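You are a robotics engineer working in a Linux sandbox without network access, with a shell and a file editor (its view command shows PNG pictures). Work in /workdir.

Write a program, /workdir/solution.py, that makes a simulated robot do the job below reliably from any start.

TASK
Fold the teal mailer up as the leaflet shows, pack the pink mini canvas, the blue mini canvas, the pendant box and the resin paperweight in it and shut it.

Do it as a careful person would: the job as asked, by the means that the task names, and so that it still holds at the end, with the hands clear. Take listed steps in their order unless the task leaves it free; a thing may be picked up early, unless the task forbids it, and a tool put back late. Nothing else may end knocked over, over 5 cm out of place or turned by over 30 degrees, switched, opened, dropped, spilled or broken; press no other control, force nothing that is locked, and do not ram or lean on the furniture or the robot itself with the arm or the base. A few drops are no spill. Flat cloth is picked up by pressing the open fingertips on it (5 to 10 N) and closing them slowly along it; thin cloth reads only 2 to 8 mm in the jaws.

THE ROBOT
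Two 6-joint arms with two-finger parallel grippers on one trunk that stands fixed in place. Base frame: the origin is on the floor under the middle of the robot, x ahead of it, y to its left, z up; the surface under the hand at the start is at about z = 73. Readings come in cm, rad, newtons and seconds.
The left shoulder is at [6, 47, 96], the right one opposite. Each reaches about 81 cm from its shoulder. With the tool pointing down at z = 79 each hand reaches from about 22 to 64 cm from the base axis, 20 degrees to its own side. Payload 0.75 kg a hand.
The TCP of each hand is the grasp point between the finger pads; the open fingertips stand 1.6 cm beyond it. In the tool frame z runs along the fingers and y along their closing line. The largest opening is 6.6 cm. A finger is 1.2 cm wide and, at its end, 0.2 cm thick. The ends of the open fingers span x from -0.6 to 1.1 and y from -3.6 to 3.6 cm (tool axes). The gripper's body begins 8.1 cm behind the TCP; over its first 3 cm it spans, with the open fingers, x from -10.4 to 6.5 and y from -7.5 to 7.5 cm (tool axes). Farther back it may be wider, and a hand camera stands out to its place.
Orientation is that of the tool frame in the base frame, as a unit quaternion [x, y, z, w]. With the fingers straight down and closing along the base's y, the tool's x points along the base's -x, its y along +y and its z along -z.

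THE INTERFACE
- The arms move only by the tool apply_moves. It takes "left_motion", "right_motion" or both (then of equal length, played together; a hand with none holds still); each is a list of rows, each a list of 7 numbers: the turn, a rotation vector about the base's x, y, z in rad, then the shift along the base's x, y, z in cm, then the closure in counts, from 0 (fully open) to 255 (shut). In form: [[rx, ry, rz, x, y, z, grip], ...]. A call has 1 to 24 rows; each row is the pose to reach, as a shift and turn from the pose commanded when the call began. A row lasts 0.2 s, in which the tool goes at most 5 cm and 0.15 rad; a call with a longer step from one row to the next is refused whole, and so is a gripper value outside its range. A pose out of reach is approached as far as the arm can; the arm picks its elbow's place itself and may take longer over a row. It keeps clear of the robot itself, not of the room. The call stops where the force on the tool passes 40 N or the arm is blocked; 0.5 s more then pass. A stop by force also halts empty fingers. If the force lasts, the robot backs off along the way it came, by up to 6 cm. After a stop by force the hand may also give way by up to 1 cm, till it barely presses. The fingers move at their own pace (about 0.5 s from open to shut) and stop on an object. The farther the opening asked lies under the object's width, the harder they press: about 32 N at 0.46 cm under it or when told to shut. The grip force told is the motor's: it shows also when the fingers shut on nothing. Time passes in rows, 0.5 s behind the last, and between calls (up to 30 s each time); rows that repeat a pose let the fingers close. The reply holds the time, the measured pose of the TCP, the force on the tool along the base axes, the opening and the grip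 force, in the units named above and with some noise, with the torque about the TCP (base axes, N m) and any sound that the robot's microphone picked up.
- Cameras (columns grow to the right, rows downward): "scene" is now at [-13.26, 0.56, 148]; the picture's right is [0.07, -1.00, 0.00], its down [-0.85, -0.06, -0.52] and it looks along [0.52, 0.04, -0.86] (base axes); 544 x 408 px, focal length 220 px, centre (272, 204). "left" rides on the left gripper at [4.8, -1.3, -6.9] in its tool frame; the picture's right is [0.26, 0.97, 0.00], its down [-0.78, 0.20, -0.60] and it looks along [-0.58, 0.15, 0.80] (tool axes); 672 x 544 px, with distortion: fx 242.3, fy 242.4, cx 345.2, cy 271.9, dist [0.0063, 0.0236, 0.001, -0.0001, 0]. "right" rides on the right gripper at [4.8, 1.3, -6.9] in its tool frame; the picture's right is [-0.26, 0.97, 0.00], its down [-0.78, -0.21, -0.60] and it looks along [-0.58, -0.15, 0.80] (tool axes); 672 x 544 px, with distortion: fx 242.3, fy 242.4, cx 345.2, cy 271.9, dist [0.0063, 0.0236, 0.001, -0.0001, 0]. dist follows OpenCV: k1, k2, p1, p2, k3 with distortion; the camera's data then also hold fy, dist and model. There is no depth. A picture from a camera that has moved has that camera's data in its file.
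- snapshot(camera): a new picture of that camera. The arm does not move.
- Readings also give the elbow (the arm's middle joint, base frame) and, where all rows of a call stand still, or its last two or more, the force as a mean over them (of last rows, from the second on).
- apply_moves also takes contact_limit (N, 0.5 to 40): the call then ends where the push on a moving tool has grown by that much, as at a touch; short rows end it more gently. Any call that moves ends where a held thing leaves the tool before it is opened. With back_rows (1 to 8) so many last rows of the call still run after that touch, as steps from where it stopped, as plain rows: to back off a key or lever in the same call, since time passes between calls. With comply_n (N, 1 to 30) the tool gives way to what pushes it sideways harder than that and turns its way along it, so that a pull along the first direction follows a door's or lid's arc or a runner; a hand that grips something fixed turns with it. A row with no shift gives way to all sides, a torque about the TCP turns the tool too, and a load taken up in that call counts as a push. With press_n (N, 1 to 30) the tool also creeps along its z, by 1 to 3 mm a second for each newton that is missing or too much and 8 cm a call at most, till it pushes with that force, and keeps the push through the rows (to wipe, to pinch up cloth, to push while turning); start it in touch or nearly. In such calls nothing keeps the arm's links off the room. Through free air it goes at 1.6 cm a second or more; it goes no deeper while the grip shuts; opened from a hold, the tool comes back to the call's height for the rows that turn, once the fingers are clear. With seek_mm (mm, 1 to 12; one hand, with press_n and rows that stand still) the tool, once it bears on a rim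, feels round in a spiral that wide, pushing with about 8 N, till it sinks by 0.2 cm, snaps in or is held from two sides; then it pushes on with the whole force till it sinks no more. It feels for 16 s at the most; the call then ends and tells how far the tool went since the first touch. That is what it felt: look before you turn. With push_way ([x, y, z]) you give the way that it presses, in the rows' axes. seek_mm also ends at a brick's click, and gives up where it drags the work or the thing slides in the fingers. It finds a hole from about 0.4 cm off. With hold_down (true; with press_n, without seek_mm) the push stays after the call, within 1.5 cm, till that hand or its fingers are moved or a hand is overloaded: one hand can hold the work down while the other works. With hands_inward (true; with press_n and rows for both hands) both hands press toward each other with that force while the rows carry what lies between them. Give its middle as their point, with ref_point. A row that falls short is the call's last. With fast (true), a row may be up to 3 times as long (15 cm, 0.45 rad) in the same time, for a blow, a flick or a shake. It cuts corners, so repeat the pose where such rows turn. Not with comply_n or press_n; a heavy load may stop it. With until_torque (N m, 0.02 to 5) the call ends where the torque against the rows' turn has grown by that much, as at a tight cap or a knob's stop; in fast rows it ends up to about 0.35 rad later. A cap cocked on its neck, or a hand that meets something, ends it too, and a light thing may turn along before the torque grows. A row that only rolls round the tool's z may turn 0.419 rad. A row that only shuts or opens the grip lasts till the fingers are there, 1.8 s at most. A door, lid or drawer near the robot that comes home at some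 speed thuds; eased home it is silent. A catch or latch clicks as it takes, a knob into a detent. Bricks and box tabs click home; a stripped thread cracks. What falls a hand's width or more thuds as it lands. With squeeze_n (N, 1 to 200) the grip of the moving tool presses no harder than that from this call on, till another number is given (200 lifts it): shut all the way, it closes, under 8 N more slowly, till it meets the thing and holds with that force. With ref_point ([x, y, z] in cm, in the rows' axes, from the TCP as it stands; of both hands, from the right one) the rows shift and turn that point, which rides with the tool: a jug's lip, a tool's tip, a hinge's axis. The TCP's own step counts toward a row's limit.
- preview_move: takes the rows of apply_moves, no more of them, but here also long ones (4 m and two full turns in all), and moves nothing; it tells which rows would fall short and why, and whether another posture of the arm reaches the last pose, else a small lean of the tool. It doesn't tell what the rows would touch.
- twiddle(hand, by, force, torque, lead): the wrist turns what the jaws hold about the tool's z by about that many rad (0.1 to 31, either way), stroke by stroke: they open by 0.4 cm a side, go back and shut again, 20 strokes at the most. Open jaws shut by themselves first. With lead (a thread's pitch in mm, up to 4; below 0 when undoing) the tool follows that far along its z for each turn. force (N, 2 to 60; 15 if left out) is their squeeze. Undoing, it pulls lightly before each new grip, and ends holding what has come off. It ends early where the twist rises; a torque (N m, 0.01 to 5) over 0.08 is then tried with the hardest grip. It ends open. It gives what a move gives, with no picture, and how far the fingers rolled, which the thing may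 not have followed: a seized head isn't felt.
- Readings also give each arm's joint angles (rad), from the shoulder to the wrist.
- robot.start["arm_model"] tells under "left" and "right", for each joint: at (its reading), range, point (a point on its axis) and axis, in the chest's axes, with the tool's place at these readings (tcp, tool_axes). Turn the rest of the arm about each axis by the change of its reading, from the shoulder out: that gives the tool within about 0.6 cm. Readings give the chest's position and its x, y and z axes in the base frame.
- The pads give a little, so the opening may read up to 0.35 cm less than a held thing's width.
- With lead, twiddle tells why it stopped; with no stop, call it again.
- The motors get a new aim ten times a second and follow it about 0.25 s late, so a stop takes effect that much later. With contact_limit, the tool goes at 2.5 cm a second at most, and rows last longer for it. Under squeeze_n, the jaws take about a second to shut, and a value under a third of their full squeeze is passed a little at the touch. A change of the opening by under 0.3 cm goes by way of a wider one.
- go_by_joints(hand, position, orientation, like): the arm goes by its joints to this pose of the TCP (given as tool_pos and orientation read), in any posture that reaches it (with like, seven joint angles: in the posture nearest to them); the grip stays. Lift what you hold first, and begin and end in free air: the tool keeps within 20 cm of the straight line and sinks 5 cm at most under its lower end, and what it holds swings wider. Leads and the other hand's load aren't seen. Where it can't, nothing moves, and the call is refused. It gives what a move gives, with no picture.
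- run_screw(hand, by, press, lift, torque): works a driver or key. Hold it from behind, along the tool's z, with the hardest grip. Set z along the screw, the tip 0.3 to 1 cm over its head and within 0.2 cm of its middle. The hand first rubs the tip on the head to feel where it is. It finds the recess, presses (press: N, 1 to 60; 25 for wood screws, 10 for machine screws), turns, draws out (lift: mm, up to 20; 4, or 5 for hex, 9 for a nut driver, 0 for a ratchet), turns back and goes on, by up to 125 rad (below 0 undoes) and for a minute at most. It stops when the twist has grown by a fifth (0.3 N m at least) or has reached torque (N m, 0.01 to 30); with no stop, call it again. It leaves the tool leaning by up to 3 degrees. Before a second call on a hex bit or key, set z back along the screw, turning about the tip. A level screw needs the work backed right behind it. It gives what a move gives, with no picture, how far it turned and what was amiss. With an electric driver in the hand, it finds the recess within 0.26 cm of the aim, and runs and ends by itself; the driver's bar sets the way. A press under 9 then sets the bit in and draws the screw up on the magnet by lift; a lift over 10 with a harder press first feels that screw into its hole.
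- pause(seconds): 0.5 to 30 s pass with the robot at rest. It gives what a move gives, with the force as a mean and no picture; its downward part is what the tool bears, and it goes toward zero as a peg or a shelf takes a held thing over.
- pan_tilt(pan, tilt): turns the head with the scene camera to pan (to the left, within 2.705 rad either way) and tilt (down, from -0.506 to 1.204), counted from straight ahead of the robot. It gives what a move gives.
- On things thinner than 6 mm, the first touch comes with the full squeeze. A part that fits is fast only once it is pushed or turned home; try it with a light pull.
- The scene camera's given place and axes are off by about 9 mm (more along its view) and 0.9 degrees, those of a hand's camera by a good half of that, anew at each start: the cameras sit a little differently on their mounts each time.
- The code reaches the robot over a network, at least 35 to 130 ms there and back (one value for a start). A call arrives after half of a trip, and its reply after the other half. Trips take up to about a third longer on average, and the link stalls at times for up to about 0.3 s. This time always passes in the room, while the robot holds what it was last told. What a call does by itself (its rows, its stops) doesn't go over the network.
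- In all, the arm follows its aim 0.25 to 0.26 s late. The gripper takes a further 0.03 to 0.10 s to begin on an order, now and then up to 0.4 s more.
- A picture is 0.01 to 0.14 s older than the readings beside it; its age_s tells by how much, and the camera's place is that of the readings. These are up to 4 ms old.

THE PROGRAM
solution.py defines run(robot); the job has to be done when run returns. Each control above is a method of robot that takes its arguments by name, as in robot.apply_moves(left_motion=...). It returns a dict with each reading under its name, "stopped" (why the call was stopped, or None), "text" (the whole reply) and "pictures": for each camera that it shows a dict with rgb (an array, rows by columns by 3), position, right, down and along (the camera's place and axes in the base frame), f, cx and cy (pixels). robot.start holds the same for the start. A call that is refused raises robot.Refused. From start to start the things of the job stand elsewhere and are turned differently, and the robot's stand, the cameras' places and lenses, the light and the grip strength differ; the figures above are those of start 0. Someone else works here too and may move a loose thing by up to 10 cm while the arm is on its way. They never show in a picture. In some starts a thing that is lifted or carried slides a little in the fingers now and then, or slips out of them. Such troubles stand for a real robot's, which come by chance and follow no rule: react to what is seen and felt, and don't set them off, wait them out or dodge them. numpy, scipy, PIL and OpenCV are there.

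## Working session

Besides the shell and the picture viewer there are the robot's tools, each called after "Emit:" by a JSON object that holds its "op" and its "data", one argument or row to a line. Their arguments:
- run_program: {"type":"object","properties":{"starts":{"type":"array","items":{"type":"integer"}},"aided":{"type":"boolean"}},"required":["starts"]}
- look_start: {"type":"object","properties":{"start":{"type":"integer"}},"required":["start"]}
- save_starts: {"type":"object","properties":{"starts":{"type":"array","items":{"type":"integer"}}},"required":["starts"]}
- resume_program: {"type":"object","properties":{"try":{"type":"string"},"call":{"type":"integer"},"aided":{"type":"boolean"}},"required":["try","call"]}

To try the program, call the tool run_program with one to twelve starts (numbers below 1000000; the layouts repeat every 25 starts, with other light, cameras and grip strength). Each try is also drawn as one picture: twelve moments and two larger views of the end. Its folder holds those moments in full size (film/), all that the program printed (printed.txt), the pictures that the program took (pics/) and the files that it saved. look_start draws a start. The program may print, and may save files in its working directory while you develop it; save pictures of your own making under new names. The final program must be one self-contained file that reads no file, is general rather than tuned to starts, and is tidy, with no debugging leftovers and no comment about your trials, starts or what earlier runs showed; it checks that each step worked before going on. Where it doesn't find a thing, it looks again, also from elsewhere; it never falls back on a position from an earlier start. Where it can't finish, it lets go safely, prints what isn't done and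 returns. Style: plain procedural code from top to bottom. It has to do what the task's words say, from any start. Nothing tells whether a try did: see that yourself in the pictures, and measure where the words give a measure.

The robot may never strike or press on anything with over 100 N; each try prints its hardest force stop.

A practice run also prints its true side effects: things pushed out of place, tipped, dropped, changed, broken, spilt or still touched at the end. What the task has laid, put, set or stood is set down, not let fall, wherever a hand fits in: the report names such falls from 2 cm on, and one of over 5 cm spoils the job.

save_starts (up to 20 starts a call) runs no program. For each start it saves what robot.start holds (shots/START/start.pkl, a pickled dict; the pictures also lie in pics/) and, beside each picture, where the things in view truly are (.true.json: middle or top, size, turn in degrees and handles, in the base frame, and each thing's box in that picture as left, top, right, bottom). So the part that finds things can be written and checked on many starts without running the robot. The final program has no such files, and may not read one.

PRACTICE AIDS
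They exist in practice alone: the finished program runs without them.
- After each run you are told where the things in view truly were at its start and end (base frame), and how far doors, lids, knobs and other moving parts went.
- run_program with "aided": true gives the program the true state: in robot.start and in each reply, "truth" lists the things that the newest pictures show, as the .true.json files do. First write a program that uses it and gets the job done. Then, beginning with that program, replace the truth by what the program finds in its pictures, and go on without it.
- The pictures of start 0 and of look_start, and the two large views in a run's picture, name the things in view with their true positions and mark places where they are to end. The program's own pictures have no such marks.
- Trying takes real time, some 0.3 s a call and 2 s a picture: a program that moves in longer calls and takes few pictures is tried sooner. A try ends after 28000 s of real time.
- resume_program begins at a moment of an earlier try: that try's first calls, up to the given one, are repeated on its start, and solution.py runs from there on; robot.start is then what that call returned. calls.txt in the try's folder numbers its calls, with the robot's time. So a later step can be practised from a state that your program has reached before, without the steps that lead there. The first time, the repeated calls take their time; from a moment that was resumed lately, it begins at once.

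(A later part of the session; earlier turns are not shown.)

```bash
cd /workdir/dev; cat p_arm.py p_move.py p_look.py
```

```text
# ---------------------------------------------------------------- the arm's geometry
JOINTS = [0, 1, 3, 4, 5, 6]


def arm_chain(model, chest):
    """Joint readings, points, axes and limits, and the tool's pose at these readings, in the base frame."""
    u, _, vt = np.linalg.svd(np.array(model['tool_axes'], float).T)
    axes = np.array(model['axis'], float)[JOINTS]
    return {'at': np.array(model['at'])[JOINTS], 'points': np.array(model['point'])[JOINTS] + chest,
            'axes': axes / np.linalg.norm(axes, axis=1)[:, None], 'range': np.array(model['range'])[JOINTS],
            'tool': pose(u @ vt, np.array(model['tcp']) + chest)}


def forward(chain, q):
    """The tool's pose at the joint angles q, and the joints' axes and points."""
    T, axes, points = np.eye(4), [], []
    for axis, point, angle in zip(chain['axes'], chain['points'], q - chain['at']):
        axes.append(T[:3, :3] @ axis)
        points.append(T[:3, :3] @ point + T[:3, 3])
        turn = cv2.Rodrigues(axis * angle)[0]
        T = T @ pose(turn, point - turn @ point)
    return T @ chain['tool'], np.array(axes), np.array(points)


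def jacobian(T, axes, points):
    return np.r_[axes.T, np.cross(axes, T[:3, 3] - points).T]


def gap(goal, T):
    """The turn and the shift that take T to the goal."""
    return np.r_[Rot.from_matrix(goal[:3, :3] @ T[:3, :3].T).as_rotvec(), goal[:3, 3] - T[:3, 3]]


def inverse(chain, goal, q):
    """Joint angles near q for a pose, and by how many cm they miss it."""
    weight = np.array([20, 20, 20, 1, 1, 1.0])
    for _ in range(40):
        T, axes, points = forward(chain, q)
        e, J = gap(goal, T) * weight, jacobian(T, axes, points) * weight[:, None]
        if np.linalg.norm(e) < 2e-3:
            break
        dq = np.linalg.solve(J.T @ J + 0.3 * np.eye(6), J.T @ e)
        q = np.clip(q + dq / max(1, np.abs(dq).max() / 0.3), chain['range'][:, 0], chain['range'][:, 1])
    return q, np.linalg.norm(e)


def postures_for(chain, goal):
    """The two elbow-up postures for a pose; the wrist bends one way in the first and the other way in the second."""
    wrist = goal[:3, 3] - 20 * goal[:3, 2] - chain['points'][0]
    free = {**chain, 'range': np.r_[chain['range'][:3], [(-9, 9)] * 3]}
    seed = np.array([-np.arctan2(wrist[1], wrist[0]), 0.2, 1.5, 0, 1.4, 0])
    for roll in (0, -2, 2):
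        q, miss = inverse(free, goal, seed + [0, 0, 0, 0, 0, roll])
        if miss < 0.05:
            break
    both = [q, np.r_[q[:3], q[3] + np.pi, -q[4], q[5] + np.pi]]
    return [np.clip((p + np.pi) % (2 * np.pi) - np.pi, *chain['range'].T) for p in sorted(both, key=lambda p: -p[4])]


def follow(chain, q, poses):
    """How ill a way through these poses suits the arm when it starts in the posture q (under 1 is good)."""
    T, worst = poses[0], 0
    for goal in poses:
        for T in between(T, goal, 8, 0.3):
            ahead, miss = inverse(chain, T, q)
            room = np.minimum(ahead - chain['range'][:, 0], chain['range'][:, 1] - ahead).min()
            stretch = np.linalg.norm(T[:3, 3] - 20 * T[:3, 2] - chain['points'][1])
            worst = max(worst, miss + 6 * max(0, 0.2 - room) + max(0, np.abs(ahead - q).max() - 0.6)
                        + 0.25 * max(0, 24 - stretch, stretch - 58.5) + 0.08 * abs(ahead[3]) + 0.03 * abs(ahead[5]))
            if worst > 6:
                return worst
            q = ahead
    return worst
# ---------------------------------------------------------------- moving the hands
def counts(opening):
    return int(np.clip(round(255 * (1 - opening / 6.6)), 0, 255))


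def note(reply):
    if 'left_tool_pos' in reply:
        S['now'] = reply
    return reply


def read_pose(hand):
    return pose(Rot.from_quat(S['now'][hand + '_orientation']).as_matrix(), S['now'][hand + '_tool_pos'])


def true_pose(hand):
    """The reading, corrected by what the hand's camera has shown."""
    T = read_pose(hand)
    return pose(T[:3, :3] @ S['twist'][hand], T[:3, 3] + S['shift'][hand])


def joints(hand):
    return np.array(S['now'][hand + '_joint angles'])[JOINTS]


def as_read(hand, T):
    """What the readings say when the tool truly is at T."""
    return pose(T[:3, :3] @ S['twist'][hand].T, T[:3, 3] - S['shift'][hand])


def between(T, goal, step, turn):
    g = gap(goal, T)
    n = int(max(np.linalg.norm(g[3:]) / step, np.linalg.norm(g[:3]) / turn)) + 1
    return [pose(cv2.Rodrigues(g[:3] * i / n)[0] @ T[:3, :3], T[:3, 3] + g[3:] * i / n) for i in range(1, n + 1)]


def rebase(hand):
    """Takes the hand's present miss as an error to be made up, not as a load."""
    S['aim'][hand] = inverse(S['chain'][hand], read_pose(hand), joints(hand))[0]


def commands_through(hand, way, step, turn, led):
    """The poses to command, a row apart, for a way of (pose, grip) points. Each joint may be led by its dead band."""
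    chain, q, lead, band = S['chain'][hand], S['aim'][hand], S['lead'][hand], S['band'][hand]
    T = forward(chain, q)[0]
    last = forward(chain, q + lead)[0]
    out = [(last, S['grip'][hand])]
    for goal, grip in way:
        S['grip'][hand] = S['grip'][hand] if grip is None else grip
        for T in between(T, as_read(hand, goal), step, turn):
            ahead = inverse(chain, T, q)[0]
            q, lead = ahead, np.clip(lead + 12 * led * (ahead - q), -band, band)
            lead = np.clip(q + lead, *chain['range'].T) - q
            out += [(C, S['grip'][hand]) for C in between(out[-1][0], forward(chain, q + lead)[0], 4.8, 0.145)]
    S['aim'][hand], S['lead'][hand] = q, lead
    return out


def play(ways, step=3.5, turn=0.125, touching=False, led=True, **options):
    """Takes one or both hands through their ways. A hand that is touching keeps its aim, so it presses but does not wind up."""
    plans = {hand: commands_through(hand, way, step, turn, led) for hand, way in ways.items()}
    count = max(len(plan) for plan in plans.values())
    plans = {hand: plan + plan[-1:] * (count - len(plan)) for hand, plan in plans.items()}
    for i in range(0, count - 1, 24):
        motions = {hand + '_motion': [[*map(float, gap(C, plan[i][0])), grip] for C, grip in plan[i + 1:i + 25]] for hand, plan in plans.items()}
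        reply = note(S['robot'].apply_moves(**motions, **options))
        short = 'out of reach' in reply['text']
        if reply['stopped'] or short:
            break
    for hand in HANDS:
        if reply['stopped'] or (short and hand in plans):
            S['lead'][hand] = np.zeros(6)
        if reply['stopped'] or (hand in plans and (short or not touching)):
            rebase(hand)
    return not (reply['stopped'] or short)


def move(hand, *goals, grip=None, **options):
    return play({hand: [(goal, grip) for goal in goals]}, **options)


def aim_of(hand):
    T = forward(S['chain'][hand], S['aim'][hand])[0]
    return pose(T[:3, :3] @ S['twist'][hand], T[:3, 3] + S['shift'][hand])


def settle(hand, goal, near=0.2, tries=2):
    """Corrects the hand's pose in free air till it is near the goal."""
    for _ in range(tries):
        g = gap(goal, true_pose(hand))
        if np.linalg.norm(g[3:]) < near and np.linalg.norm(g[:3]) < 0.12 * near:
            break
        move(hand, goal)
    return np.linalg.norm(gap(goal, true_pose(hand))[3:])


def shifted(T, by):
    return pose(T[:3, :3], T[:3, 3] + by)


def tip_of(finger=0, opening=6.6):
    """A fingertip in the tool frame: finger is -1 or 1 for one of them, 0 for the middle between them."""
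    return np.array([0.36, finger * opening / 2, 1.64])


def at(point, turn, tip):
    """The tool's pose that puts the tip at a point, both point and turn being given in the mailer frame."""
    return S['mailer'] @ pose(turn, np.array(point, float) - turn @ tip)


def where(hand, tip):
    """The tip's place in the mailer frame."""
    return (np.linalg.inv(S['mailer']) @ true_pose(hand) @ [*tip, 1])[:3]


def wait(seconds):
    note(S['robot'].pause(seconds=seconds))


def snapshot(camera):
    return note(S['robot'].snapshot(camera=camera))['pictures'][camera]


def begin(robot):
    S.update(robot=robot, now=robot.start, grip={h: 0 for h in HANDS}, twist={h: np.eye(3) for h in HANDS},
             shift={h: np.zeros(3) for h in HANDS}, angles={}, mount={}, usual={h: np.eye(3) for h in HANDS},
             unsure=dict.fromkeys(HANDS, 3.5))
    S['chain'] = {h: arm_chain(robot.start['arm_model'][h], np.array(robot.start['chest position'])) for h in HANDS}
    S.update(aim={}, lead={h: np.zeros(6) for h in HANDS}, band={h: np.radians([0.15, 1.15, 0.4, 0.2, 0.35, 0.15]) for h in HANDS})
    for hand in HANDS:
        rebase(hand)
        S['mount'][hand] = fit_mount(robot.start['pictures'][hand], nominal_mount(hand), robot.start[hand + '_grip_width'])[0]




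# ---------------------------------------------------------------- getting about
PARK = {'left': pose(frame(-UP, [0, 1, 0]), [31, 62, 104]), 'right': pose(frame(-UP, [0, 1, 0]), [30, -45, 103])}
# Points on the outside of a hand, in the tool frame: its fingers, their rail, the camera, the box behind and the wrist.
HAND = np.array([(x, y, z) for xs, ys, z in (((0.4,), (-3.5, 0, 3.5), 1.7), ((0,), (-5.5, 0, 5.5), -3), ((-2, 2), (-7.5, -2.5, 2.5, 7.5), -8),
                                             ((6.5,), (-2, 2), -7), ((-6.5, -11), (-2, 2), -9), ((-2.5, 2.5), (-2.5, 2.5), -16), ((-2.5, 2.5), (-2.5, 2.5), -22))
                 for x in xs for y in ys])


def sine(degrees):
    return np.sin(np.radians(degrees))


def cosine(degrees):
    return np.cos(np.radians(degrees))


def wrap(degrees):
    return (degrees + 180) % 360 - 180


def plan_posture(hand, poses):
    """How ill a way through these poses suits the arm at best, and the posture in which to begin it."""
    chain, way = S['chain'][hand], [as_read(hand, T) for T in poses]
    return min(((follow(chain, q, way), q) for q in postures_for(chain, way[0])), key=lambda plan: plan[0])


def strain(hand, poses):
    return plan_posture(hand, poses)[0]


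def raised(T, height):
    return shifted(T, UP * max(0, height - T[2, 3]))


def swing(hand, q):
    """Goes through free air to a posture, joint by joint."""
    T = forward(S['chain'][hand], q)[0]
    try:
        note(S['robot'].go_by_joints(hand=hand, position=T[:3, 3].tolist(), orientation=Rot.from_matrix(T[:3, :3]).as_quat().tolist(),
                                     like=np.insert(q, 2, 0).tolist()))
    except S['robot'].Refused:
        return False
    S['lead'][hand] = np.zeros(6)
    rebase(hand)
    return True


def passing_height(T):
    """How high the tool must be, at this place and so turned, for the hand to pass over the mailer."""
    if 'mailer' not in S:
        return TABLE
    card = surface(S['angles']) @ S['mailer'][:3, :3].T + S['mailer'][:3, 3]
    hand = HAND @ T[:3, :3].T
    near = np.linalg.norm(card[:, None, :2] - T[:2, 3] - hand[:, :2], axis=2) < 4
    return np.where(near, card[:, 2:] + 3.5 - hand[:, 2], TABLE).max()


def travel(hand, goal, height=TABLE + 9, grip=None, then=()):
    """Goes up, across by the joints and down to the goal, in the posture that suits the poses to follow.
    Keeps above the mailer and above the given height. Tells whether the hand got there."""
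    chain = S['chain'][hand]
    up, over = (raised(T, max(height, passing_height(T))) for T in (aim_of(hand), goal))
    end = plan_posture(hand, [over, goal, *then])[1]
    start = inverse(chain, as_read(hand, up), S['aim'][hand])[0]
    if start[4] * end[4] > 0 and min(abs(start[4]), abs(end[4])) > 0.15:
        count = int(np.abs(end - start).max() / 0.11) + 1
        way = [forward(chain, start + (end - start) * i / count)[0] for i in range(count + 1)]
        way = [pose(T[:3, :3] @ S['twist'][hand], T[:3, 3] + S['shift'][hand]) for T in way]
        need = [max(height - 1, passing_height(T)) for T in way]
        way = [raised(T, max(need[max(i - 1, 0):i + 2])) for i, T in enumerate(way)]
        if play({hand: [(way[0], None)] + [(T, grip) for T in way[1:] + [goal]]}, step=4.5, turn=0.14):
            return True
        if S['now']['stopped']:
            return False
    height = max(height + 3, TABLE + 9 + surface(S['angles'])[:, 2].max())
    move(hand, raised(aim_of(hand), height), step=4.5)
    swing(hand, inverse(chain, as_read(hand, raised(over, height)), end)[0])
    return np.abs(joints(hand) - end).max() < 0.8 and move(hand, goal, grip=grip, step=4.5)


def park(hand):
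    if np.linalg.norm(true_pose(hand)[:3, 3] - PARK[hand][:3, 3]) > 4:
        travel(hand, PARK[hand], TABLE + 12)


# ---------------------------------------------------------------- keeping track of the mailer
def look(hand, loose=None, wide=1, astray=0.25):
    """Takes a picture with a hand's camera and corrects the mailer's pose, its loose creases and the hand's own pose.
    wide scales the doubt about the mailer's pose, astray is that about the hand's place. Tells whether the mailer was recognised."""
    pic, read, before = snapshot(hand), read_pose(hand), S['mailer']
    slack = np.r_[0.05 * wide, 1.2 * wide, 1.2 * wide, [np.radians(S['unsure'][hand] + astray)] * 3, astray, astray, 0.15 + astray / 3]

    def poses(w):
        return before @ nudge([0, 0, *w[:3], 0]), pose(read[:3, :3] @ S['usual'][hand] @ cv2.Rodrigues(w[3:6])[0], read[:3, 3] + w[6:])

    def view(w):
        M, T = poses(w)
        return np.linalg.inv(M) @ T @ S['mount'][hand]

    w, angles, matched, total = fit_hand_view(pic, view, slack, S['angles'], loose or {}, max(wide, 2 * astray))
    S['fit'] = pic, view(w), angles, matched, total, w
    if matched < max(25, 0.35 * total) or np.abs(w / slack)[3:].max() > 4:
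        return False
    S['angles'], (S['mailer'], T) = angles, poses(w)
    S['twist'][hand], S['shift'][hand] = read[:3, :3].T @ T[:3, :3], w[6:]
    S['usual'][hand] = S['usual'][hand] @ cv2.Rodrigues(w[3:6] * (0.3 if S['unsure'][hand] < 2 else 1))[0]
    S['unsure'][hand] = 1.3
    return True


def overview(height=17):
    """A pose from which the left hand's camera sees the mailer."""
    x, y = S['mailer'][:2, 3]
    return pose(frame(-UP, [0, 1, 0]), [np.clip(x - 5, 30, 48), max(y, 5), TABLE + height])


def find_mailer(loose=None):
    """Finds the mailer afresh: roughly with the head's camera, then with the left hand's."""
    for pan, tilt in ((0.45, 0.95), (0.1, 1.0), (0.75, 0.9)):
        park('left')
        note(S['robot'].pan_tilt(pan=pan, tilt=tilt))
        T = mailer_in_scene(snapshot('scene'), S['angles'])
        if T is None:
            continue
        S['mailer'] = T
        travel('left', overview(27 if S['angles'].get('back', 0) > 20 else 17), TABLE + 17)
        if look('left', loose, 3):
            error = wrap(yaw_of(T) - yaw_of(S['mailer']))
            if abs(error) < 8:
                turn = true_pose('left')[:3, :3]
                S['twist']['left'] = S['usual']['left'] = S['twist']['left'] @ turn.T @ turn_about(UP, error) @ turn
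                return look('left', loose)
    return False
```

```bash
cd /workdir/dev; cat p_ops.py; cat j1.py
```

```text
# ---------------------------------------------------------------- sliding and holding the mailer
HUB = (38.5, 39.0)


def pressing(force):
    return {'press_n': force, 'push_way': [0, 0, -1], 'touching': True}


def press_down(hand, T, force, **options):
    """Sets the fingertips down at a pose and presses."""
    move(hand, shifted(T, UP * 1.2))
    settle(hand, shifted(T, UP * 1.2), 0.15)
    move(hand, shifted(T, UP * 0.1), step=1)
    return move(hand, *[aim_of(hand)] * 5, **pressing(force), **options)


def lift_off(hand, by=5, grip=None, **options):
    move(hand, shifted(aim_of(hand), UP * 1.2), touching=True, grip=grip, **options)
    rebase(hand)
    move(hand, shifted(aim_of(hand), UP * by))


def clear_height():
    """How high the tool must be to pass over the mailer."""
    return TABLE + (28 if S['angles'].get('back', 0) > 15 else 11)


def middle_of(M):
    """The point about which the flat blank turns in the least room, and its yaw."""
    return np.array([*(M @ [0, 5, 0, 1])[:2], yaw_of(M)])


def ride(stops):
    """Mailer poses, a small step apart, through stops of its middle and yaw."""
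    way = []
    for a, b in zip(stops, stops[1:]):
        a, b = np.array(a), np.array(b)
        count = int(max(np.linalg.norm(b[:2] - a[:2]) / 2.5, abs(b[2] - a[2]) / 6)) + 1
        way += [flat_pose(*(a + (b - a) * i / count)) @ pose(np.eye(3), [0, -5, 0]) for i in range(1, count + 1)]
    return way


def see_mailer(loose=None, wide=1):
    return look('left', loose, wide) or look('left', loose, 3) or find_mailer(loose)


def drag(spots, shift, turn):
    """Presses the open fingertips on one of these spots of the flat blank and drags it. The fingers slip, so they go farther than it should."""
    def stroke(spot, s):
        start = middle_of(S['mailer'])
        way = [S['mailer']] + ride([start, start + [*(1.15 * shift), turn]])
        turns = [turn_about(UP, turn * f) @ frame(-UP, [0, s, 0]) for f in np.linspace(-0.3, 0.7, len(way))]
        return [M @ pose(R, [*spot, CARD] - R @ tip_of()) for M, R in zip(way, turns)]

    def cost(choice):
        way = stroke(*choice)
        return strain('left', way[::3] + way[-1:]) + max(0, 33 - min(T[0, 3] for T in way)) + 0.02 * np.linalg.norm(choice[0])

    choice = min([(spot, s) for spot in spots for s in (1, -1)], key=cost)
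    before = S['mailer']
    travel('left', shifted(stroke(*choice)[0], UP * 7), TABLE + 9, grip=0)
    if not see_mailer(wide=2) or np.linalg.norm(gap(before, S['mailer']) * [20, 20, 20, 1, 1, 1]) > 3 or true_pose('left')[2, 3] > TABLE + 12:
        return
    way = stroke(*choice)
    press_down('left', way[0], 7)
    sunk = aim_of('left')[2, 3] - way[0][2, 3]
    move('left', *[shifted(T, UP * sunk) for T in way[1:]], step=2.6, turn=0.14, led=False, **pressing(7))
    show('dragged')
    lift_off('left')
    find_mailer()


def bring_blank():
    """Drags the flat blank to where it can be turned, and turns it till its front wall points roughly along the arm."""
    for _ in range(9):
        x, y, yaw = middle_of(S['mailer'])
        shift = np.array(HUB) - (x, y)
        turn = min((wrap(goal - yaw) for goal in (-22, 183)), key=abs)
        if np.linalg.norm(shift) > (4 if abs(turn) > 22 else 6):
            drag([(0, 0), (0, 8), (0, 16), (7, 0), (-7, 0), (14, 0), (-14, 0), (0, -7)], shift, 0)
        elif abs(turn) > 22:
            drag([(12.2 * a, 5.9 * b) for a in (1, -1) for b in (1, -1)], shift, np.clip(turn, -60, 60))
        else:
            return True
    return False


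# ---------------------------------------------------------------- bending flaps
# A hinge is a point on a crease and the way the flat flap points from it, in the mailer frame.
FRONT = (np.array([-2.4, -5.9, 0]), np.array([0, -1.0, 0]))
NOTCH = (np.array([0, -5.9, 0]), FRONT[1])


def rolled(out, s, roll):
    """The tool's turn with the fingers across a crease, leaning inward by roll; the finger s is the outer one."""
    return frame(-UP * cosine(roll) + out * sine(roll), s * (out * cosine(roll) + UP * sine(roll)))


def arc(out, angle):
    return out * cosine(angle) + UP * sine(angle)


def on_flap(hinge, s, angle, radius=2.9):
    """The tool's pose with the fingers along a flap that stands at this angle, and their tips this far from the crease."""
    return at(hinge[0] + UP * CARD / 2 + radius * arc(hinge[1], angle), rolled(hinge[1], s, angle - 90), tip_of())


def better_way_round(way_of, hand='left'):
    """Which of the hand's two ways round suits a way; way_of gives the poses for each."""
    return min((1, -1), key=lambda s: strain(hand, way_of(s)))


def lift_edge(hinge, name, depth):
    """Raises a flat flap: one fingertip presses behind its crease, the other catches its edge, and the hand rolls over.
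    Gives the roll up to which the edge was held."""
    crease, out = hinge
    spot = crease - out * min(6.35 - depth, 1.45)
    s = better_way_round(lambda s: [at(spot + UP * 4, rolled(out, s, r), tip_of(-s)) for r in (0, 42, -50)])
    if np.linalg.norm(where('left', tip_of(-s)) - spot) > 9:
        travel('left', at(spot + UP * 6, rolled(out, s, -2.6), tip_of(-s)), clear_height(), grip=0)
    move('left', at(spot + UP * 4, rolled(out, s, -2.6), tip_of(-s)), grip=0)
    if not (look('left', {name: 8}, 2) or look('left', {name: 20}, 3)):
        find_mailer({name: 20})
        return 0
    move('left', at(spot + UP * 2, rolled(out, s, -2.6), tip_of(-s)))
    held = 0
    if press_down('left', at(spot + UP * 0.2, rolled(out, s, -2.6), tip_of(-s)), 13, led=False):
        move('left', aim_of('left'), aim_of('left'), grip=counts(depth - 0.7), squeeze_n=11, led=False, **pressing(13))
        tip = tip_of(-s, S['now']['left_grip_width'])
        pivot = (np.linalg.inv(S['mailer']) @ aim_of('left') @ [*tip, 1])[:3]
        for roll in (2, 4.5, 7, 10, 14, 19, 26, 34, 42):
            pivot[2] = (np.linalg.inv(S['mailer']) @ aim_of('left') @ [*tip, 1])[2]
            move('left', at(pivot - out * 0.06 * (roll + 2.6), rolled(out, s, roll), tip), turn=0.06, led=False, **pressing(13))
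            if S['now']['left_grip_force'] < 3:
                break
            held = roll
    show('rolled %s' % held)
    S['angles'][name] = max(S['angles'].get(name, 0), 0.68 * held - 7)
    lift_off('left', 4, grip=0, squeeze_n=200)
    move('left', at(spot + UP * 7, rolled(out, s, 0), tip_of(-s)))
    return held


def raise_flap(hinge, name, depth):
    """Lifts a flap's edge, a little more with each try, till a finger fits under it."""
    for _ in range(10):
        if lift_edge(hinge, name, depth) >= 26 and see_mailer({name: 14}, 3) and S['angles'][name] > 11:
            return True
    return False


def take_flap(hinge, name, s):
    """Pinches a raised flap, and gives the angle at which the hand then holds it (None if it does not)."""
    crease, out = hinge
    angle = S['angles'][name]
    if angle < 42:
        outer = tip_of(s)
        travel('left', at(crease + out * 8 + UP * 3, rolled(out, s, -58), outer), clear_height(), grip=0)
        if not look('left', {name: 8}, 2):
            return None
        move('left', at(crease + out * 6.5 + UP * 0.5, rolled(out, s, -58), outer))
        settle('left', at(crease + out * 6.5 + UP * 0.5, rolled(out, s, -58), outer))
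        move('left', at(crease + out * 2.6 + UP * 0.5, rolled(out, s, -58), outer), step=1.5)
        play({'left': [(at(crease + out * (2.6 - 0.3 * f) + UP * (0.5 + 2 * f), rolled(out, s, -58 + 13 * f), tip_of(s, 6.6 * (1 - f))), int(255 * f))
                       for f in np.linspace(0.1, 1, 8)]}, touching=True, squeeze_n=200)
        angle = 45
    else:
        angle = max(angle, 52)
        travel('left', on_flap(hinge, s, angle, 8.5), clear_height(), grip=counts(4.0))
        if not look('left', {name: 8}, 2):
            return None
        angle = max(S['angles'][name], 52)
        move('left', on_flap(hinge, s, angle, 7), on_flap(hinge, s, angle))
        settle('left', on_flap(hinge, s, angle))
    move('left', *[on_flap(hinge, s, angle)] * 3, grip=255, squeeze_n=200, touching=True)
    S['angles'][name] = angle
    show('taken')
    return angle


def bend(hinge, name, s, to):
    angle = S['angles'][name]
    S['angles'][name] = to
    return move('left', *[on_flap(hinge, s, a) for a in np.linspace(angle, to, int(abs(to - angle) / 8) + 2)[1:]], touching=True, turn=0.09)


def leave_flap(hinge, name, s, rest):
    """Eases the held flap back to where it will rest, and lets go."""
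    bend(hinge, name, s, max(rest, 55))
    move('left', aim_of('left'), aim_of('left'), grip=counts(4.0), touching=True)
    rebase('left')
    move('left', on_flap(hinge, s, max(rest, 55), 9))
    S['angles'][name] = rest


def slide_way(start, goal, by):
    """The mailer's poses on its way from one pose to another, turning by so many degrees."""
    a, b = middle_of(start), middle_of(goal)
    b[2] = a[2] + by
    return ride([a, *([(*HUB, a[2]), (*HUB, b[2])] if abs(by) > 40 and S['angles'].get('back', 0) < 40 else []), b])


def fold_front(goal):
    """Takes the raised front wall, bends it far over and slides the blank by it to the goal."""
    start = S['mailer']
    by = wrap(yaw_of(goal) - yaw_of(start))

    def carried(s):
        grasp = np.linalg.inv(S['mailer']) @ on_flap(FRONT, s, 84)
        return [M @ grasp for M in slide_way(S['mailer'], goal, by)]

    s = better_way_round(lambda s: [on_flap(FRONT, s, a) for a in (32, 90, 147, 84)] + carried(s)[::3] + carried(s)[-1:])
    if take_flap(FRONT, 'front', s) is None:
        return False
    bend(FRONT, 'front', s, 147)
    wait(24)
    show('front')
    bend(FRONT, 'front', s, 84)
    move('left', *carried(s), touching=True)
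    S['mailer'] = goal
    show('carried')
    leave_flap(FRONT, 'front', s, 84)


# ---------------------------------------------------------------- the ears
def wall_of(ear):
    return 'front' if ear[0] == 'f' else 'back'


def on_ear(ear, s, slant, wall, angle, back=0.0):
    """The tool's pose on an ear, for these angles of its wall and itself. The fingers come over its top edge, or slanted from its tip."""
    sx, sy = 1 if ear[-1] == 'R' else -1, 1 if ear[0] == 'b' else -1
    turns, shifts = fold({wall_of(ear): wall, ear: angle})
    k, out = NAMES.index(ear), np.array([sx * sine(slant), sy * cosine(slant), 0])
    return at(turns[k] @ (np.array([sx * 11.7, sy * 8.9, 0]) + back * out) + shifts[k], turns[k] @ frame(-out, s * UP), tip_of())


def stepwise(stops, size=8):
    """Points between the stops, a small step apart."""
    stops = np.array(stops, float)
    return [a + (b - a) * f for a, b in zip(stops, stops[1:]) for f in np.linspace(0, 1, int(np.abs(b - a).max() / size) + 2)[1:]]


def work_ear(ear, stops, slants):
    """Pinches an ear and takes it through these angles of its wall and itself."""
    wall = wall_of(ear)

    def now():
        return S['angles'].get(wall, 0), S['angles'].get(ear, 0)

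    s, slant = min([(s, slant) for s in (1, -1) for slant in slants],
                   key=lambda c: strain('left', [on_ear(ear, *c, *now(), 7)] + [on_ear(ear, *c, *a) for a in [now()] + stops]))
    print(ear, s, slant)
    travel('left', on_ear(ear, s, slant, *now(), 7), clear_height(), grip=counts(4.0))
    if not look('left', {ear: 8, wall: 8, 'lid': 4}, 2):
        return False
    move('left', on_ear(ear, s, slant, *now(), 4.5), on_ear(ear, s, slant, *now()))
    settle('left', on_ear(ear, s, slant, *now()))
    move('left', *[on_ear(ear, s, slant, *now())] * 3, grip=255, squeeze_n=200, touching=True)
    show('ear taken')
    for stop in stops:
        move('left', *[shifted(on_ear(ear, s, slant, *a), UP * 0.3) for a in stepwise([now(), stop])], touching=True, turn=0.09)
        S['angles'].update({wall: stop[0], ear: stop[1]})
        snapshot('scene'); show('ear at %s' % (stop,))
        if max(stop) > 120:
            wait(24 if stop[0] > 120 else 12)
    move('left', aim_of('left'), aim_of('left'), grip=counts(4.0), touching=True)
    rebase('left')
    move('left', on_ear(ear, s, slant, *now(), 7))
    snapshot('scene'); show('left it')
    return look('left', {ear: 14, wall: 14, 'lid': 4}, 2)


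def fold_back():
    hinge = (np.array([9.5, 8.3, 0]), np.array([1.0, 0, 0]))
    if not raise_flap(hinge, 'bearR', 5.4):
        return False
    checkpoint('earlifted')
    s = better_way_round(lambda s: [on_flap(hinge, s, a) for a in (32, 90, 115)])
    if take_flap(hinge, 'bearR', s) is None:
        return False
    bend(hinge, 'bearR', s, 110)
    leave_flap(hinge, 'bearR', s, 55)
    show('ear up')
    checkpoint('earup')
    return work_ear('bearR', [(45, 25), (90, 0), (143, -18), (62, 0), (62, 142), (84, 86)], [50])


def carry(goal, by=None):
    """Slides the mailer by its standing front wall."""
    by = wrap(yaw_of(goal) - yaw_of(S['mailer'])) if by is None else by
    rest = S['angles']['front']

    def carried(s):
        grasp = np.linalg.inv(S['mailer']) @ on_flap(FRONT, s, max(rest, 52))
        return [M @ grasp for M in slide_way(S['mailer'], goal, by)]

    s = better_way_round(lambda s: [on_flap(FRONT, s, rest, 8.5)] + carried(s)[::3] + carried(s)[-1:])
    if take_flap(FRONT, 'front', s) is None:
        return False
    move('left', *carried(s), touching=True)
    S['mailer'] = goal
    leave_flap(FRONT, 'front', s, rest)
    return see_mailer({'front': 8}, 2)


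# ---------------------------------------------------------------- the side walls
def outward(side):
    return np.array([1.0 if side == 'R' else -1.0, 0, 0])
CHEAT=True
def tilted(side, slope):
    """The mailer's pose when it is tipped up on a side wall's crease."""
    out = outward(side)
    turn = turn_about(np.cross(UP, out), slope)
    return S['mailer'] @ pose(turn, out * 9.82 - turn @ out * 9.82)

def crease_sides(goal):
    rest = S['angles']['front']
    by = wrap(yaw_of(goal) - yaw_of(S['mailer']))
    def grasp(s):
        return np.linalg.inv(S['mailer']) @ on_flap(FRONT, s, rest)
    s = better_way_round(lambda s: [on_flap(FRONT, s, rest, 8.5), goal @ grasp(s)])
    take_flap(FRONT, 'front', s)
    g = grasp(s)
    move('left', *[M @ g for M in slide_way(S['mailer'], goal, by)], touching=True)
    S['mailer'] = goal
    for side in 'RL':
        for a,b in ((0,20),(20,45),(45,68)):
            move('left', *[tilted(side, c) @ g for c in np.linspace(a,b,5)[1:]], touching=True, turn=0.09)
            snapshot('scene'); show('tilt %s %d'%(side,b))
        wait(20)
        move('left', *[tilted(side, c) @ g for c in np.linspace(68,0,12)[1:]], touching=True, turn=0.09)
        snapshot('scene'); show('back')
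    leave_flap(FRONT, 'front', s, rest)
    S['angles'].update(outerR=40,outerL=40)
    return see_mailer({'front': 8,'outerR':20,'outerL':20,'back':8}, 2)
def run(robot):
    restore(robot,'/workdir/runs/045_start14/cp_fearR.pkl')
    print(crease_sides(flat_pose(40,40,90))); checkpoint('creased'); snapshot('scene'); show('end')
```

```bash
cd /workdir/dev; cat p_side.py p_shut.py dbg.py l2.py k8.py; cat off.py
```

```text
# ---------------------------------------------------------------- the side walls
def pitched(out, lean, pitch):
    """The tool's turn across a side wall, with its camera toward the lid and its wrist pitched toward the front."""
    return rolled(out, int(out[0]), lean) @ turn_about([0, 1, 0], pitch)


def corner(finger=0, opening=6.6):
    return np.array([-0.2, finger * opening / 2, 1.64])


def on_wing(side, gap=0.0):
    turns, shifts = fold(S['angles'])
    k, out = NAMES.index('lid'), outward(side)
    away = out * cosine(24) + np.array([0, sine(24), 0])
    return at(turns[k] @ (np.array([8.9 * out[0], 18.5, 0]) + gap * away) + shifts[k], turns[k] @ frame(-away, -out[0] * UP), tip_of())


def hold_lid(side, deeper=0.0):
    travel('right', on_wing(side, 9), TABLE + 14, grip=0, then=[on_wing(side, -deeper)])
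    settle('right', on_wing(side, 9))
    look('right', {'back': 1, 'lid': 1}, 0.1, 1.5)
    move('right', on_wing(side, 7), on_wing(side, -deeper))
    settle('right', on_wing(side, -deeper))
    move('right', *[on_wing(side, -deeper)] * 3, grip=255, squeeze_n=200, touching=True)
    S['held'] = np.linalg.inv(S['mailer']) @ aim_of('right'), S['angles']['back'], S['mailer']


def lean_lid(to):
    grasp, start, M = S['held']
    turn = turn_about([1, 0, 0], to - start)
    crease = np.array([0, 5.9, CARD / 2])
    S['angles']['back'] = to
    move('right', shifted(M @ pose(turn, crease - turn @ crease) @ grasp, -0.8 * UP), touching=True, turn=0.06)


def leave_lid():
    move('right', aim_of('right'), aim_of('right'), grip=0, squeeze_n=200, touching=True)
    rebase('right')
    T = aim_of('right')
    move('right', shifted(T, -9 * T[:3, 2]), shifted(T, -14 * T[:3, 2] + 5 * UP))


def by_side(side, x, y, z, lean, pitch=28, w=0.0):
    """The tool's pose and grip that put the inner fingertip at a point beside a side wall."""
    out = outward(side)
    return at(out * x + [0, y, z], pitched(out, lean, pitch), corner(-int(out[0]), w)), counts(w)


def astride(side, z, pitch, y=4.2):
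    return at(outward(side) * 9.55 + [0, y, z], pitched(outward(side), 0, pitch), corner())


def side_start(side):
    return by_side(side, 22.5, 2.5, 11, -27, 10)[0]


def raise_side(side):
    start = S['angles']['outer' + side]

    def under(a):
        return by_side(side, 9.3 + 12.2 * cosine(a), 2.5 + a / 50, max(12.2 * sine(a) - 2.4, 1.0), -25 - a / 10, 10 + a / 5)

    def round_top(d):
        return by_side(side, 9.82 + 2.3 * cosine(d) + 0.25 * sine(d), 4, 5.96 + 2.3 * sine(d) - 0.25 * cosine(d), -32)

    play({'left': [by_side(side, 22.5, 2.5, 8, -27, 10), by_side(side, 22.3, 2.5, max(12.2 * sine(start) - 3.2, 1.0), -27, 10)]})
    play({'left': [under(a) for a in np.linspace(start, 65, 6)]}, step=2, touching=True); both('65',side=side)
    play({'left': [round_top(d) for d in (90, 110, 130, 150, 165)]}, step=1.2, touching=True); both('b165',side=side)
    play({'left': [by_side(side, 7, 4, 7.4, -20, w=3), by_side(side, 5.8, 4, 7.5, -20, w=5.2), by_side(side, 5.8, 4, 7.5, -28, w=5.2)]}, step=0.7, turn=0.08, touching=True); both('over',side=side)


def straddle(side, steps):
    def across(t, lean):
        r = np.interp(t, (30, 65), (3.6, 5.2))
        x, z = 9.14 - r * cosine(t) - 0.2 * sine(t), 5.96 - r * sine(t) + 0.2 * cosine(t)
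        w = (9.9 - x) / cosine(lean) if lean < 0 else (9.9 - x) * cosine(lean) + (5.96 - z) * sine(lean)
        return by_side(side, x, 4, z, lean, w=w)

    play({'left': [across(*a) for a in steps]}, touching=True, squeeze_n=14, step=0.5, turn=0.06)
    both('%d' % steps[-1][0],side=side)


# ---------------------------------------------------------------- the wings, the tuck flap and the lid
def on_lid(point, turn, tip):
    """The tool's pose that puts a tip at a point, both point and turn being given as on the flat blank and riding with the lid."""
    turns, shifts = fold(S['angles'])
    k = NAMES.index('lid')
    return at(turns[k] @ point + shifts[k], turns[k] @ turn, tip)


def by_wing(side, reach, ahead, opening):
    """The pose and grip that put the front fingertip so far out from a wing's crease and so far ahead of the lid."""
    out = outward(side)
    turn = frame(-out * cosine(24) - [0, sine(24), 0], -out[0] * UP)
    return on_lid(out * (8.67 + reach) + [0, 18.2, ahead], turn, tip_of(-int(out[0]), opening)), counts(opening)


def fold_wing(hand, side):
    """One finger pushes the wing round its crease, then both squeeze it against the lid."""
    play({hand: [by_wing(side, 7.5, -2, 0), by_wing(side, 3.3, -2, 0)]}, squeeze_n=200)
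    settle(hand, by_wing(side, 3.3, -2, 0)[0])
    for angles in ((0, 15, 30, 45), (60, 75, 90), (105, 118, 130)):
        play({hand: [by_wing(side, 3.3 * cosine(a), 3.3 * sine(a), 3.3 * sine(a) + 1.3 * (a > 50)) for a in angles]}, step=0.7, touching=True)
        lidrep('wing %s %d' % (side, angles[-1]))
    move(hand, *[by_wing(side, -2.7, 2.2, 2.3)[0]] * 4, grip=255, squeeze_n=9, touching=True)
    lidrep('squeezed')


def leave_wing(hand, side):
    play({hand: [by_wing(side, -2.4, 4.6, 6)] * 2}, squeeze_n=200, touching=True)
    rebase(hand)
    play({hand: [by_wing(side, 3, 4.8, 6), by_wing(side, 8, 4.8, 6)]}, step=2)


def cupping(s, lid, tuck, lean, span=3.3):
    """The pose and grip that put one fingertip on the lid's back and the other on the tuck flap's, the hand leaning toward the lid's back."""
    S['angles'].update(lid=lid)
    crease, normal = np.array([0, 23.15, 0]), np.array([0, -sine(tuck), cosine(tuck)])
    tip = crease + span * np.array([0, cosine(tuck), sine(tuck)]) - 0.14 * normal
    along, closing = np.array([0, -cosine(lean), sine(lean)]), np.array([0, sine(lean), cosine(lean)])
    opening = np.clip((tip[2] + 0.14) / closing[2], 0, 6.6)
    return on_lid(tip, frame(along, s * closing), tip_of(s, opening)), counts(opening)
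import pickle,time,os
np.set_printoptions(precision=2,suppress=True,linewidth=200)
TR={}
_note=note
def note(r):
    for e in r.get('truth',[]): TR[e['name']]=e
    if 'truth' in r: S['truth']=r['truth']
    if 'heard' in r.get('text',''): print('   HEARD',NC[0],[l for l in r['text'].split('\n') if 'heard' in l])
    if r.get('stopped'): print('  STOP',NC[0],str(r['stopped'])[:130])
    elif 'text' in r:
        x=[l for l in extra(r) if 'heard' not in l]
        if x: print('   TEXT',NC[0],x)
    return _note(r)
SHORT={'front wall':'front','back wall':'back','lid':'lid','tuck flap':'tuck'}
for _s,_S in (('left','L'),('right','R')):
    for _a,_b in (('front ear','fear'),('back ear','bear'),('outer wall','outer'),('wall top','top'),('inner wall','inner'),('lid wing','wing')): SHORT[_s+' '+_a]=_b+_S
def tangles(cur=True):
    return {SHORT[e['name'][12:]]:e['now'] for e in (S.get('truth',[]) if cur else TR.values()) if 'now' in e}
def fmt(d,lim=1.5): return ' '.join(f"{n}={a:.0f}" for n,a in sorted(d.items()) if abs(a)>=lim)
def angs():
    m=TR.get('teal mailer'); s='' if m is None else f"{m['centre']} y{m['yaw']:.0f} t{m['tilt']:.0f} "
    return s+fmt(tangles())
def extra(r):
    return [l[:260] for l in r['text'].split('\n') if not any(l.startswith(k) for k in ('t:','left_','right_','chest','head','left joints','right joints','stops so','stopped in','taken'))]
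def show(tag,h='left',tip=None):
    r=S['now']; tip=tip_of() if tip is None else tip
    print(f"{NC[0]} {tag} {h[0]} {where(h,tip).round(1)} F{np.array(r[h+'_ft_force']).round(0)} w{r[h+'_grip_width']:.1f} | {angs()}",*extra(r))
def true_mailer():
    m=TR['teal mailer']; S['mailer']=flat_pose(*m['centre'][:2],m['yaw'])
_look=look; NL=[0]
def look(hand,*a,**k):
    t=time.process_time(); M0=S['mailer']; A0=dict(S['angles']); g0=np.linalg.inv(M0)@true_pose(hand)@S['mount'][hand]
    ok=_look(hand,*a,**k); pic,cam,ang,n,tot,w=S['fit']; M=S['mailer']; m=TR.get('teal mailer'); ta=tangles()
    e='' if m is None else f"err {M[:2,3]-m['centre'][:2]} {wrap(yaw_of(M)-m['yaw']):.1f}"
    d=' '.join(f"{q}={v:.0f}"+(f"({ta[q]:.0f})" if q in ta else '') for q,v in ang.items() if q in ((a[0] if a else k.get('loose')) or {}))
    print(f"{NC[0]} look{NL[0]} {hand[0]} {'ok' if ok else 'FAIL'} {n}/{tot} {e} {d} tw{np.degrees(w[3:6]).round(1)} sh{w[6:].round(1)} {time.process_time()-t:.1f}s")
    pickle.dump(dict(pic={q:v for q,v in pic.items() if q not in('white','teal','light','is_teal','grid')},guess=g0,before=A0,cam=cam,angles=ang,args=(a,k),truth=tangles(False),hand=hand,ok=ok),open(f'look{NL[0]:03d}.pkl','wb')); NL[0]+=1
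    if not ok and CHEAT:
        snapshot('scene'); true_mailer(); S['angles'].update(tangles()); return True
    return ok
CHEAT=False
NC=[0]
class Spy:
    def __init__(s,r): s.r=r; s.start=r.start; s.Refused=r.Refused
    def __getattr__(s,n):
        def f(**k):
            NC[0]+=1
            try: r=getattr(s.r,n)(**k)
            except s.Refused as e: print('  REFUSED',NC[0],n,str(e)[:200]); raise
            if n=='go_by_joints': print('  joints',NC[0],k['hand'],np.degrees(k['like']).round(),'->',np.degrees(r[k['hand']+'_joint angles']).round(),'t',S['now']['t'],r['t'])
            return r
        return f
def checkpoint(name):
    print('CHECKPOINT',name,NC[0],'t',S['now']['t'])
    pickle.dump(({k:v for k,v in S.items() if k not in('robot','now','fit')},NC[0],TR),open(f'cp_{name}.pkl','wb'))
def restore(robot,path):
    st,NC[0],tr=pickle.load(open(path,'rb')); S.update(st); TR.update(tr); S['robot']=Spy(robot); note(robot.start); S.setdefault('usual',dict(S['twist'])); S.setdefault('unsure',{'left':1.3,'right':3.5})
_print=print; _log=open('log.txt','a')
def print(*a,**k): _print(*a,file=_log,flush=True)

def rep(t,tip=None,cam='left',h='left'):
    snapshot(cam); show(t,h,tip=tip)
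def both(t,tip=None,side='L'):
    a={}
    if S['grip']['right']>200: snapshot('right'); a=tangles()
    snapshot('left'); a.update(tangles()); r=S['now']; m=TR['teal mailer']
    print(f"{NC[0]} {t} {where('left',corner() if tip is None else tip).round(1)} F{np.array(r['left_ft_force']).round(0)} R{np.array(r['right_ft_force']).round(0)} w{r['left_grip_width']:.2f} | {m['centre']} y{m['yaw']:.0f} t{m['tilt']:.0f}",' '.join(f'{k}={v:.1f}' for k,v in sorted(a.items()) if k in('front','back','lid') or k[-1]==side))
def thing_truth(name):
    e=TR.get({'pink canvas':'pink mini canvas','blue canvas':'blue mini canvas','paperweight':'resin paperweight'}.get(name,name))
    return None if e is None else (e['centre'][:2],e['foot_top_z'][1],e['yaw'],e['tilt'])
def lidrep(t):
    a={}
    for c in ('scene','left'): snapshot(c); a.update(tangles())
    r=S['now']; m=TR['teal mailer']
    print(f"{NC[0]} {t} F{np.array(r['left_ft_force']).round(0)} R{np.array(r['right_ft_force']).round(0)} w{r['left_grip_width']:.2f}/{r['right_grip_width']:.2f} | {m['centre']} y{m['yaw']:.0f} t{m['tilt']:.0f}",' '.join(f'{k}={v:.1f}' for k,v in sorted(a.items()) if k in('front','back','lid','tuck','wingL','wingR')))
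def run(robot):
    restore(robot,'/workdir/runs/076_start14/cp_paperweight.pkl')
    S['angles'].update(back=85,front=87,lid=0); note(S['robot'].pan_tilt(pan=0.5,tilt=1.0))
    print(carry(flat_pose(41,26,90))); S['angles'].update(back=85,front=87,lid=0)
    travel('left', by_wing('R',9,-2,0)[0], grip=0, then=[by_wing('R',-2.7,2.2,2.3)[0]])
    look('left', {'lid':1}, 1); checkpoint('closing')
    hold_lid('L', 2.4); lean_lid(85); lidrep('held'); mine=S['mailer']
    look('left', {'lid':2}, 1); checkpoint('lidheld')
    fold_wing('left','R'); checkpoint('wingR')
    lefts=S['mailer']; S['mailer']=mine
    move('right', aim_of('right'), aim_of('right'), grip=counts(4), squeeze_n=200, touching=True); rebase('right')
    play({'right':[by_wing('L',7.5,2,4)]}); lidrep('released')
    fold_wing('right','L'); wait(24); lidrep('waited'); checkpoint('wings')
    S['mailer']=lefts
    leave_wing('left','R'); lidrep('left R'); checkpoint('wingsleft')
def run(robot):
    restore(robot,'/workdir/runs/072_start14/cp_station2.pkl'); side='L'
    S['angles'].update(front=87)
    move('left',side_start(side))
    hold_lid('R'); lean_lid(S['angles']['back']); rep('wing',cam='scene',h='right')
    look('left', {'outerL': 4, 'back': 2,'lid':2}, 1)
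    checkpoint('anchored2')
    raise_side('L'); checkpoint('held2')
    straddle(side,((-20,-28),(-20,-28),(-10,-20),(0,-12),(10,-4),(20,4),(32,9),(44,9)))
    straddle(side,((52,6),(60,3),(66,0),(66,0)))
    checkpoint('astride2')
    move('left', astride(side,0.6,28), touching=True, step=0.5, turn=0.05); both('low')
    move('left', *[aim_of('left')] * 5, grip=255, squeeze_n=200, touching=True); both('hard')
    move('left', *[aim_of('left')] * 3, grip=counts(2.2), touching=True); both('open')
    checkpoint('squeezed2')
    for z, pitch in ((1.7,40),(1.7, 45), (1.0, 47)):
        move('left', astride(side,z, pitch), astride(side,z, pitch), touching=True, step=0.5, turn=0.05)
    both('low')
    move('left', astride(side,2.5, 40), touching=True); rebase('left'); both('off'); leave_lid(); both('free'); checkpoint('homeL')
import pickle
for f in 'p_head p_model p_see p_finger p_arm p_move p_look p_ops p_side p_item p_pack p_shut'.split(): exec(open(f'/workdir/dev/{f}.py').read())
np.set_printoptions(precision=2,suppress=True,linewidth=200)
def cp(path):
    st,_,tr=pickle.load(open('/workdir/runs/'+path+'.pkl','rb')); S.update(st); return tr
def _box(x,y,z,d=0.9):
    g=np.array(np.meshgrid(*[np.linspace(a,b,int((b-a)/d)+2) for a,b in (x,y,z)],indexing='ij')).reshape(3,-1).T
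    lo,hi=g.min(0),g.max(0); return g[((g==lo)|(g==hi)).any(1)]
PARTS={'rail':_box((-2,2.3),(-7.5,7.5),(-11.7,-8.1)),'cube':_box((4,6.5),(-2.3,2.3),(-10,-7)),'wrist':_box((-2.5,2.5),(-2.5,2.5),(-24,-11.7)),
 'box':_box((-2.2,2.2),(-2.3,2.3),(-1.6,1.6))@turn_about([0,1,0],-30).T+[-8.5,0,-10.9]}
def finger_points(w,s):
    P=[]
    for t in np.arange(0,9.7,0.5):
        x0,x1=max(-0.2-0.03*t-0.3*max(0,t-3),-1.8),min(0.85+0.21*t,1.9); y1=min(0.2+0.416*t,3.1)
        P+=[(x,s*(w/2+y),1.64-t) for x in np.linspace(x0,x1,4) for y in np.linspace(0,y1,4)]
    return np.array(P)
FAR=[cv2.distanceTransform((CHART!=k).astype(np.uint8),cv2.DIST_L2,5)/20 for k in range(len(NAMES))]
def clearance(T,angles,w=0.3,skip=(),skip_fingers=()):
    """T: tool pose in the mailer frame -> sorted list of (gap, part, panel)"""
    out=[]; sh=fold(angles)
    for part,P in {**PARTS,'f+':finger_points(w,1),'f-':finger_points(w,-1)}.items():
        Q=P@T[:3,:3].T+T[:3,3]; out.append((round(Q[:,2].min(),1),part,'table'))
        for k,n in enumerate(NAMES):
            if n in skip or (part[0]=='f' and n in skip_fingers): continue
            L=(Q-sh[1][k])@sh[0][k]; c=np.clip((L[:,0]+24)*20,0,959).astype(int); r=np.clip((L[:,1]+14)*20,0,899).astype(int)
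            out.append((round(max(0,np.hypot(FAR[k][r,c],L[:,2]).min()-0.14),1),part,n))
    return sorted(out)
def rel(T): return np.linalg.inv(S['mailer'])@T
def worst(lst,n=3): return ' '.join(f'{g:.1f}:{p}/{q}' for g,p,q in lst[:n])
HANDPTS=np.vstack(list(PARTS.values()))[::7]
def trouble(hand,poses,detail=False):
    bad,q=plan_posture(hand,poses); qs=[]; T=as_read(hand,poses[0]); keep=0
    if bad>3 and not detail: return bad
    for goal in poses:
        for T in between(T,as_read(hand,goal),8,0.3):
            if detail: q=inverse(S['chain'][hand],T,q)[0]; qs.append(q)
            P=HANDPTS@T[:3,:3].T+T[:3,3]; low=P[P[:,2]<90]
            keep=max(keep,0.3*max(0,22-low[:,0].min()) if len(low) else 0)
    return (bad+keep,np.degrees(np.array(qs))) if detail else bad+keep
def footprint(M,angles):
    P=rim_points(fold(angles),np.array([0,0,50.]),RIM)[0]@M[:3,:3].T+M[:3,3]; return P.min(0),P.max(0)
```

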